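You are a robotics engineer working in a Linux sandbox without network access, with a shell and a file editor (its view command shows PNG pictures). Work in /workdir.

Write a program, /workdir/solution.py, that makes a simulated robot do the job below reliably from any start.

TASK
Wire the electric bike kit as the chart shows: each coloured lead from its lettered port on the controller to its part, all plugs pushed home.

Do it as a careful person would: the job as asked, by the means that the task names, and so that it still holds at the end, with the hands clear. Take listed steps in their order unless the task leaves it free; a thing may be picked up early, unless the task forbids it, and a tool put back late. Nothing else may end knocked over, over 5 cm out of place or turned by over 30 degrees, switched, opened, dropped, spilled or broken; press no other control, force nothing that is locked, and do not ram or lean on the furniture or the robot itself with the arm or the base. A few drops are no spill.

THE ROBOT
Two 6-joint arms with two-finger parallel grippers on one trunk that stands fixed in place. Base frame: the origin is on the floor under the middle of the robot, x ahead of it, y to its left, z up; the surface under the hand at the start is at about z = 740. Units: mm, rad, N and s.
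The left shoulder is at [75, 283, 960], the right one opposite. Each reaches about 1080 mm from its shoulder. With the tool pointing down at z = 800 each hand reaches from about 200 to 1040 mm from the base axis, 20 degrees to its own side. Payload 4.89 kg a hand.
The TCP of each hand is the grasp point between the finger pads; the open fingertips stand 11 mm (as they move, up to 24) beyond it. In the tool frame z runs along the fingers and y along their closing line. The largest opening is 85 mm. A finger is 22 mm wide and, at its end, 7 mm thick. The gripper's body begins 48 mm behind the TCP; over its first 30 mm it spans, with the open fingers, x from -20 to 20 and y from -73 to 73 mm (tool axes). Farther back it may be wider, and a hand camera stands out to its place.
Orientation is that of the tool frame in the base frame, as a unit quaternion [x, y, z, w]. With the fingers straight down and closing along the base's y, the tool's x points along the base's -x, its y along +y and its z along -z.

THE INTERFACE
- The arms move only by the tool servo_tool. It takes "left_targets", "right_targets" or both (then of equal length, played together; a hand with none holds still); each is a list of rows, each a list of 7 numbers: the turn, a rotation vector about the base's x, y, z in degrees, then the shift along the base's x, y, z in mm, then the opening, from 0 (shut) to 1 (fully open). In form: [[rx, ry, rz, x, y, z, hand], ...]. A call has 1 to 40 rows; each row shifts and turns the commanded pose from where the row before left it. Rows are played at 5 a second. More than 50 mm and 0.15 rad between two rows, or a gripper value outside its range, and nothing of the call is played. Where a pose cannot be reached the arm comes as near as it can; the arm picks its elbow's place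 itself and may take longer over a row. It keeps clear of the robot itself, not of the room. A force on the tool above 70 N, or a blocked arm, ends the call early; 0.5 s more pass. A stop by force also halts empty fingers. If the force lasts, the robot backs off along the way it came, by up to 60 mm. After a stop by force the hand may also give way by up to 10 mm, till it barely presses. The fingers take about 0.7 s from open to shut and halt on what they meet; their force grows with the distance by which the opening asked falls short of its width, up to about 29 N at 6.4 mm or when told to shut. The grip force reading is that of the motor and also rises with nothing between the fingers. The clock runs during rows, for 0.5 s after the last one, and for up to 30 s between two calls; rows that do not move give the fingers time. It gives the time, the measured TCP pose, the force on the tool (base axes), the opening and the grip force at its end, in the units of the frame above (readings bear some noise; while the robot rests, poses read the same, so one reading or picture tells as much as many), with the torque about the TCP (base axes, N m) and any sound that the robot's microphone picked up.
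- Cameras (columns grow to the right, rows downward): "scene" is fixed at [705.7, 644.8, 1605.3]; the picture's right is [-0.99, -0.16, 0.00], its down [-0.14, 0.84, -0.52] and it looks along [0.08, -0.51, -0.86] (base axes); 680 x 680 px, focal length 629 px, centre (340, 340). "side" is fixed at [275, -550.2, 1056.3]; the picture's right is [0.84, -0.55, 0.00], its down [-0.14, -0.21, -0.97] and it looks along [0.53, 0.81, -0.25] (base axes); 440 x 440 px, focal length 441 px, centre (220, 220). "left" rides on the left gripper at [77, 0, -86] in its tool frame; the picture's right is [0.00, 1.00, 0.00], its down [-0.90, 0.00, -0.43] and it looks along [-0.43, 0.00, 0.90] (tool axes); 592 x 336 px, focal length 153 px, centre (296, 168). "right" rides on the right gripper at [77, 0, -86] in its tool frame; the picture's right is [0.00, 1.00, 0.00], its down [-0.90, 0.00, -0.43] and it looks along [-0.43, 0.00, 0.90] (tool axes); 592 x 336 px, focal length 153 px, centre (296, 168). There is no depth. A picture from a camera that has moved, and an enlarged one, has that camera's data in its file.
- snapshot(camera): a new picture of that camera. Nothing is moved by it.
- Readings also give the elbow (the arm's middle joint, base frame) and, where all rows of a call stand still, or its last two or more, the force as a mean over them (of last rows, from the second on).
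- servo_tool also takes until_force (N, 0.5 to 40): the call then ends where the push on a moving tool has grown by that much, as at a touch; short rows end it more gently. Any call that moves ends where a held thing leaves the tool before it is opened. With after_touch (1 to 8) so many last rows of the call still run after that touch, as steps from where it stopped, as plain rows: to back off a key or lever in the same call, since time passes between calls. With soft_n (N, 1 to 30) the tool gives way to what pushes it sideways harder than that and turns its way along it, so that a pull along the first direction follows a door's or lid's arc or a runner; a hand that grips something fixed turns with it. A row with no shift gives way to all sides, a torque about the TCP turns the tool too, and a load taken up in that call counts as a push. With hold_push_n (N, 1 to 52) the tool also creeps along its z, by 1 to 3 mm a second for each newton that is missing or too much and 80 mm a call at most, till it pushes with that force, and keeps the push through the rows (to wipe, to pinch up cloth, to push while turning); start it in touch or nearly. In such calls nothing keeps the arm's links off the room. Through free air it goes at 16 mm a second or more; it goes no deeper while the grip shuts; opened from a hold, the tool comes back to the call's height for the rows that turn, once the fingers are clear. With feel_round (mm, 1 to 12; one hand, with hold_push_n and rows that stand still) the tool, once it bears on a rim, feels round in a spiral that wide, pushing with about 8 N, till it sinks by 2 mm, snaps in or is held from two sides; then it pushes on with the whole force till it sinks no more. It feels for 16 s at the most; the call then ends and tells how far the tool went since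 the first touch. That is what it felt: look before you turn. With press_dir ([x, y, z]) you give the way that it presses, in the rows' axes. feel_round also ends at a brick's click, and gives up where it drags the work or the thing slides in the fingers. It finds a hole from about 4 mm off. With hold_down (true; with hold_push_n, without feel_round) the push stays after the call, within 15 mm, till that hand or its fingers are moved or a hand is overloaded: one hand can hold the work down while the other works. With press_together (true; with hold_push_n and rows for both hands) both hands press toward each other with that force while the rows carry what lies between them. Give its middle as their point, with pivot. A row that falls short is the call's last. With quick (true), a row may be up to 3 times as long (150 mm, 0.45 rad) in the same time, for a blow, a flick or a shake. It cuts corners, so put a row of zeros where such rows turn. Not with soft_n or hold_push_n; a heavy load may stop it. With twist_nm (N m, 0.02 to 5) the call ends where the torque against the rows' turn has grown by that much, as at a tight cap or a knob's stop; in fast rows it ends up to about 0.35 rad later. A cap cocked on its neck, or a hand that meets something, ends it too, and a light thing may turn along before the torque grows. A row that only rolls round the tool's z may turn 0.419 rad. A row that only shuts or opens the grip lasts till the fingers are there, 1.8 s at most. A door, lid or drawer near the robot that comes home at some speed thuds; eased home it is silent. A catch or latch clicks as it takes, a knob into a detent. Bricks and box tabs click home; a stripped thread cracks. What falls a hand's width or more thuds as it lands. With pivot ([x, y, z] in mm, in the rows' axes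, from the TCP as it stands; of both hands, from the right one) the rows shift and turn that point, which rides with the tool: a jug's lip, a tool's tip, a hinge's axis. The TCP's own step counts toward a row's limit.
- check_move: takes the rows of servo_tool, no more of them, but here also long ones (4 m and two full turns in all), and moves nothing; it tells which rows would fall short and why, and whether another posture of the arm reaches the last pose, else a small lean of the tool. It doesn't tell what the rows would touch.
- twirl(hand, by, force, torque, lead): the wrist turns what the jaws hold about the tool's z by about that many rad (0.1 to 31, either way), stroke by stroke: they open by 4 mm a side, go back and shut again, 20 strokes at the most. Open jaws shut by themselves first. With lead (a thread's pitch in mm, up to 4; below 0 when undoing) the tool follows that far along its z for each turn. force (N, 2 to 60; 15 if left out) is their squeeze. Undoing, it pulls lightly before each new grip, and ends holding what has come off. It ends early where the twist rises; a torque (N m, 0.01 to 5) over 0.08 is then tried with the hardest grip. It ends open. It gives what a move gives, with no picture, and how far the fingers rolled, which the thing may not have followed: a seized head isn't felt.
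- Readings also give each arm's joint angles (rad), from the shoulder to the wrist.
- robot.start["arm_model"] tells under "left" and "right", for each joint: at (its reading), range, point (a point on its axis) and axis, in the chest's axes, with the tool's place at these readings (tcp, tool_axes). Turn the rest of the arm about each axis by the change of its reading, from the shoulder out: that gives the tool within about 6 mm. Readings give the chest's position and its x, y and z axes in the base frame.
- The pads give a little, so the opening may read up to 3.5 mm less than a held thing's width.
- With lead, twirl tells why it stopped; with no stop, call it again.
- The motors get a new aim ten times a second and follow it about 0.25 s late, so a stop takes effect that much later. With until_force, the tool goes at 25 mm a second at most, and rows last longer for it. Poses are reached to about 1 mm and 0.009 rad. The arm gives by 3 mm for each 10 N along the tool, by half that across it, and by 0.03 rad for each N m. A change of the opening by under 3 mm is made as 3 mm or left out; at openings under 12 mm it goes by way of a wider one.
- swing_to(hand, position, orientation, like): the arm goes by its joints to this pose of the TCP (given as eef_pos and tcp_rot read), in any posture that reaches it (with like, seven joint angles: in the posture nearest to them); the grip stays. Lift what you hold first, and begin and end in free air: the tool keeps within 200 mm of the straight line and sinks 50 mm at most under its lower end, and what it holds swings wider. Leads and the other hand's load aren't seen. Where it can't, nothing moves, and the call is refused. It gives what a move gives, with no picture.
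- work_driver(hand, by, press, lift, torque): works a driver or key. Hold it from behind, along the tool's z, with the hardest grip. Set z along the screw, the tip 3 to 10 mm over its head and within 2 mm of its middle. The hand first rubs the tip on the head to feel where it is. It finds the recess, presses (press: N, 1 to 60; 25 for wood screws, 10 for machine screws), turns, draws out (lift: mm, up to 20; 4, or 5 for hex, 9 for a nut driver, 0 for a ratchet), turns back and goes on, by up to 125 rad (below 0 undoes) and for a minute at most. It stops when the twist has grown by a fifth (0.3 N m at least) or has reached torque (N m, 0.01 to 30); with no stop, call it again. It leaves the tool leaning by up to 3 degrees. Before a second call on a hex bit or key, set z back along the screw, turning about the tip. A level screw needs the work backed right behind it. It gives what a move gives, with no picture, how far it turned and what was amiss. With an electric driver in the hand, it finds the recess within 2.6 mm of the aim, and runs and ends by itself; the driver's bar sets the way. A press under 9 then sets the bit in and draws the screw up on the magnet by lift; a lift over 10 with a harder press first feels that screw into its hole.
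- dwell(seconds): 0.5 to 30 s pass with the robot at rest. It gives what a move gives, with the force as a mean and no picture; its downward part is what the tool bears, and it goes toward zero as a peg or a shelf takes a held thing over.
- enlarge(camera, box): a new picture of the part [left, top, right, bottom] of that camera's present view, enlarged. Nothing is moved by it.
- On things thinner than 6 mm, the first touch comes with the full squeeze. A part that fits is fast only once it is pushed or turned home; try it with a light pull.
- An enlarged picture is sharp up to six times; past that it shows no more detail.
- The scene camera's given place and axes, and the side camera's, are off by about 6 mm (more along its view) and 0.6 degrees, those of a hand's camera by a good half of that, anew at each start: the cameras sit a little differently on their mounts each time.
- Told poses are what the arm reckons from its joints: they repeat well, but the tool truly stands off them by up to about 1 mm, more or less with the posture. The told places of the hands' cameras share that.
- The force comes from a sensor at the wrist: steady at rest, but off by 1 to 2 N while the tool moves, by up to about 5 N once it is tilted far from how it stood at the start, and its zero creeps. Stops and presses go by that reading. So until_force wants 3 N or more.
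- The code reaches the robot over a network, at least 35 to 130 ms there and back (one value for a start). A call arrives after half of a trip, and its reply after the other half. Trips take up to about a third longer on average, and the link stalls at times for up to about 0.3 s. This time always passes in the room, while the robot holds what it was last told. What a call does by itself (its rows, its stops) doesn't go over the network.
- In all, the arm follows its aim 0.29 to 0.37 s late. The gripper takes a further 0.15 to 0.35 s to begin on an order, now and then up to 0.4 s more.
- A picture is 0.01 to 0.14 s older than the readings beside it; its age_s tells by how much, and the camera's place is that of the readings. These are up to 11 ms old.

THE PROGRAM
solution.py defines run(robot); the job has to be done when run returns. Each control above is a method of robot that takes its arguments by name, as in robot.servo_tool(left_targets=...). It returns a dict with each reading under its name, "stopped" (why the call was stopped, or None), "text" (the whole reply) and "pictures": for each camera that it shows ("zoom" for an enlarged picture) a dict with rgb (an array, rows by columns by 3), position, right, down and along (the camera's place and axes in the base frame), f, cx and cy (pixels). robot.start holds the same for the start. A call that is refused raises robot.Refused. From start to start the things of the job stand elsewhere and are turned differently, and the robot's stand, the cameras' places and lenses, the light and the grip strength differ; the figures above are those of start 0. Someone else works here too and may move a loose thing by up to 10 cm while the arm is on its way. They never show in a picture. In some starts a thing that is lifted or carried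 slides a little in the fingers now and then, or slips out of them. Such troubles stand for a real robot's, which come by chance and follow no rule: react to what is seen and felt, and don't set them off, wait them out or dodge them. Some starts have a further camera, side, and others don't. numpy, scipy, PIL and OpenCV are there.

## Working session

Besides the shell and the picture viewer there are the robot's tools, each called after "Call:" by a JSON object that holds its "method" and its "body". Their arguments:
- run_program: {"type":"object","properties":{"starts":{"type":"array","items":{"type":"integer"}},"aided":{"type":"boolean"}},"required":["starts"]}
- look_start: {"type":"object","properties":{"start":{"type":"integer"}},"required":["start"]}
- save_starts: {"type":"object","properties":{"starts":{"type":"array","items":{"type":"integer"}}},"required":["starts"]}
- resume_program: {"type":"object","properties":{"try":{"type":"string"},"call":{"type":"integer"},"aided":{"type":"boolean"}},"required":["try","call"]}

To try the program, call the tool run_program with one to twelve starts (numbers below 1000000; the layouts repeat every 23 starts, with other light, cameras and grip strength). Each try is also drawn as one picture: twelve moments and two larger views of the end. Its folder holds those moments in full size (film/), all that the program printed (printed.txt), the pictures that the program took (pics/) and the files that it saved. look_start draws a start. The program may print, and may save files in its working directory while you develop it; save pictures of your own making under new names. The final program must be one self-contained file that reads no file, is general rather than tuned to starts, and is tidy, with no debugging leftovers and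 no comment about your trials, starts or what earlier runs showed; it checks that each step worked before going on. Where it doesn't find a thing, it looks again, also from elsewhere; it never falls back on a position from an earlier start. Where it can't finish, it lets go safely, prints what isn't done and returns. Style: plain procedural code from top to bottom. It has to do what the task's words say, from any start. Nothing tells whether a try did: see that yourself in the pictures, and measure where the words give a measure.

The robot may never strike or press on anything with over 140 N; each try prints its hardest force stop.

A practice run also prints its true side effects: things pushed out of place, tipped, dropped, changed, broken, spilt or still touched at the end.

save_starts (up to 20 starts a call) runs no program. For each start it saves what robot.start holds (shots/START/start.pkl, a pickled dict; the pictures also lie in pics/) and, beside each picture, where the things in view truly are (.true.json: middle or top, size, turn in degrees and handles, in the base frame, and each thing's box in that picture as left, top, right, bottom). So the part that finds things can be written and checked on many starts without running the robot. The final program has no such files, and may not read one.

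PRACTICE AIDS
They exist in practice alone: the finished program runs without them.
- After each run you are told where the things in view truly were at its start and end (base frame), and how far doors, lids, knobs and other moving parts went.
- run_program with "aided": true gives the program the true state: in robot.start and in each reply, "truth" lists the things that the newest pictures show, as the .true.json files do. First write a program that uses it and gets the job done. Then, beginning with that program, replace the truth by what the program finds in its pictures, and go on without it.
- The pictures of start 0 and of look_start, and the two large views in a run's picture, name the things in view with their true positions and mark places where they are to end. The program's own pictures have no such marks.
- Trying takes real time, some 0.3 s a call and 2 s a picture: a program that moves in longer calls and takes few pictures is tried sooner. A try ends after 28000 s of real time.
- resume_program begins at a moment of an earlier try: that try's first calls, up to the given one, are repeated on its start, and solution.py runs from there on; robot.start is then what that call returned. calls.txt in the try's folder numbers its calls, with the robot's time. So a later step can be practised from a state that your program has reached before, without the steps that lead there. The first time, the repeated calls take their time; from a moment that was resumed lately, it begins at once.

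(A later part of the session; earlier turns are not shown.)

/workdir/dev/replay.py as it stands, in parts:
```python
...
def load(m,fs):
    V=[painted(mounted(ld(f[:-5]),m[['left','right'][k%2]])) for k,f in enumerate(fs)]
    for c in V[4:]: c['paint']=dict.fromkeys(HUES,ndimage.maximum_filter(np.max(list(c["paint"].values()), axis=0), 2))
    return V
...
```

View /workdir/runs/023_start184017/film.png

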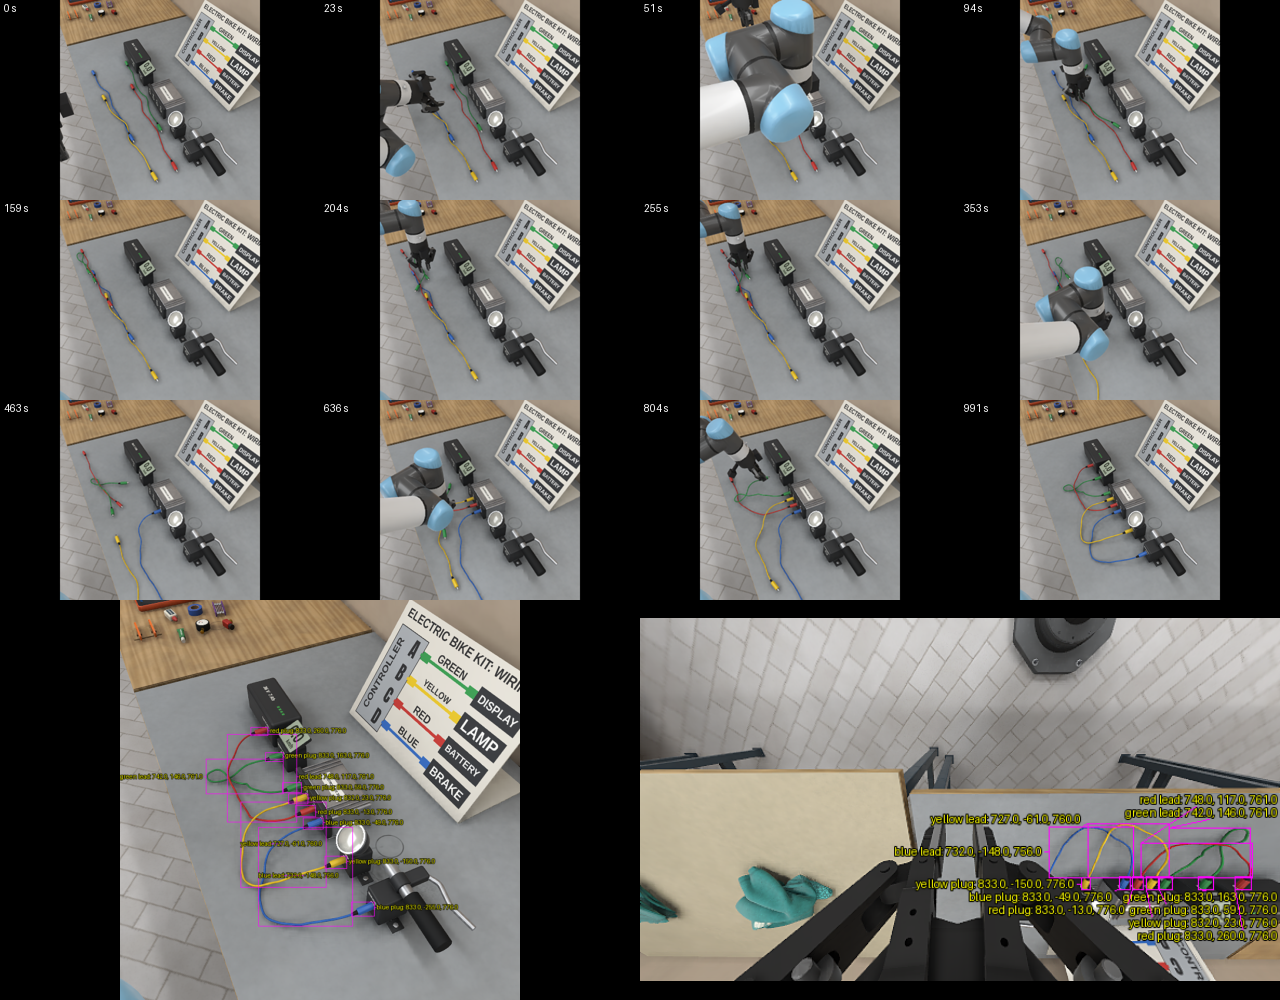

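```bash
cd /workdir; python3 - <<'EOF'
import glob,json,cv2,numpy as np,os
d='runs/023_start184017/pics/'
fs=sorted(glob.glob(d+'*_zoom.json'))
idx=[int(os.path.basename(f)[:3]) for f in fs]
S=set(idx)
# surveys: calls n,n+1,(move),n+3..n+6
sv=[n for n in idx if n>44 and all(n+k in S for k in (1,3,4,5,6)) and n+2 not in S]
print(len(sv),sv)
tiles=[]
X,Y=np.meshgrid(np.arange(880,560,-2.),np.arange(600,-590,-2.),indexing='ij'); G=np.stack([X,Y,np.full(X.shape,744.)],-1)
for n in sv:
    out=np.zeros(G.shape,np.uint8); best=np.full(X.shape,1e9)
    for k in (3,4):
        c=json.load(open(d+'%03d_zoom.json'%(n+k))); im=cv2.imread(d+'%03d_zoom.png'%(n+k))
        A=np.column_stack([c[q] for q in('right','down','along')]); L=(G-np.array(c['position']))@A
        u=(c['cx']+c['f']*L[...,0]/L[...,2]).astype(np.float32); v=(c['cy']+c['f']*L[...,1]/L[...,2]).astype(np.float32)
        dist=np.linalg.norm(L,axis=-1); m=dist<best
        out[m]=cv2.remap(im,u,v,cv2.INTER_LINEAR)[m]; best=np.minimum(best,dist)
    cv2.putText(out,str(n),(4,14),0,0.5,(255,0,255),1); tiles.append(out)
while len(tiles)%3: tiles.append(0*tiles[0])
cv2.imwrite('v/a.png',np.vstack([np.hstack(tiles[i:i+3]) for i in range(0,len(tiles),3)]))
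EOF
```

```text
21 [67, 95, 120, 138, 156, 173, 197, 221, 248, 276, 304, 345, 367, 389, 411, 438, 465, 492, 519, 546, 572]
```

View /workdir/v/a.png

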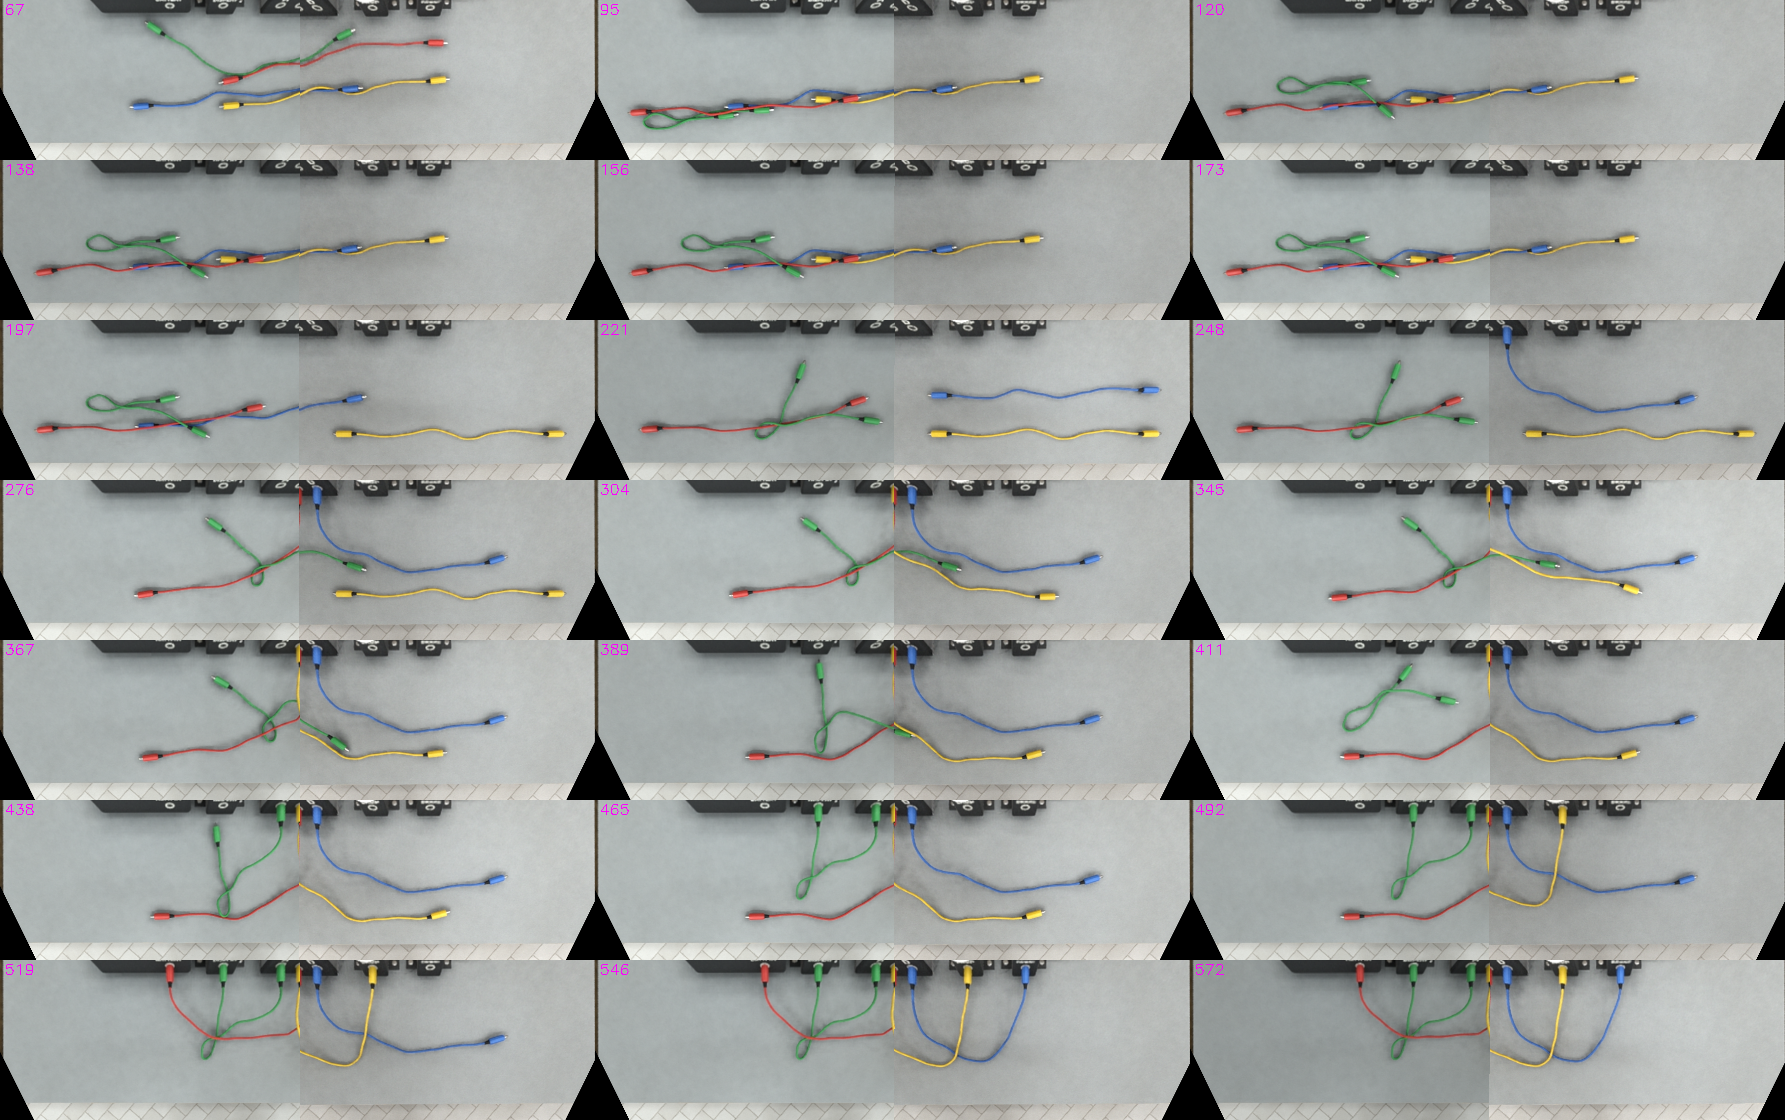

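```bash
cd /workdir; cmp solution.py runs/023_start920022/solution.py && cmp solution.py runs/022_start4600/solution.py && echo identical; grep -c -i -E "dbg|open\(|imread|imwrite|truth" solution.py; grep -n "^import\|^from" solution.py
```

```text
identical
0
2:import itertools
4:import cv2
5:import numpy as np
6:from scipy import ndimage, optimize
7:from scipy.spatial import cKDTree
8:from scipy.spatial.transform import Rotation
```

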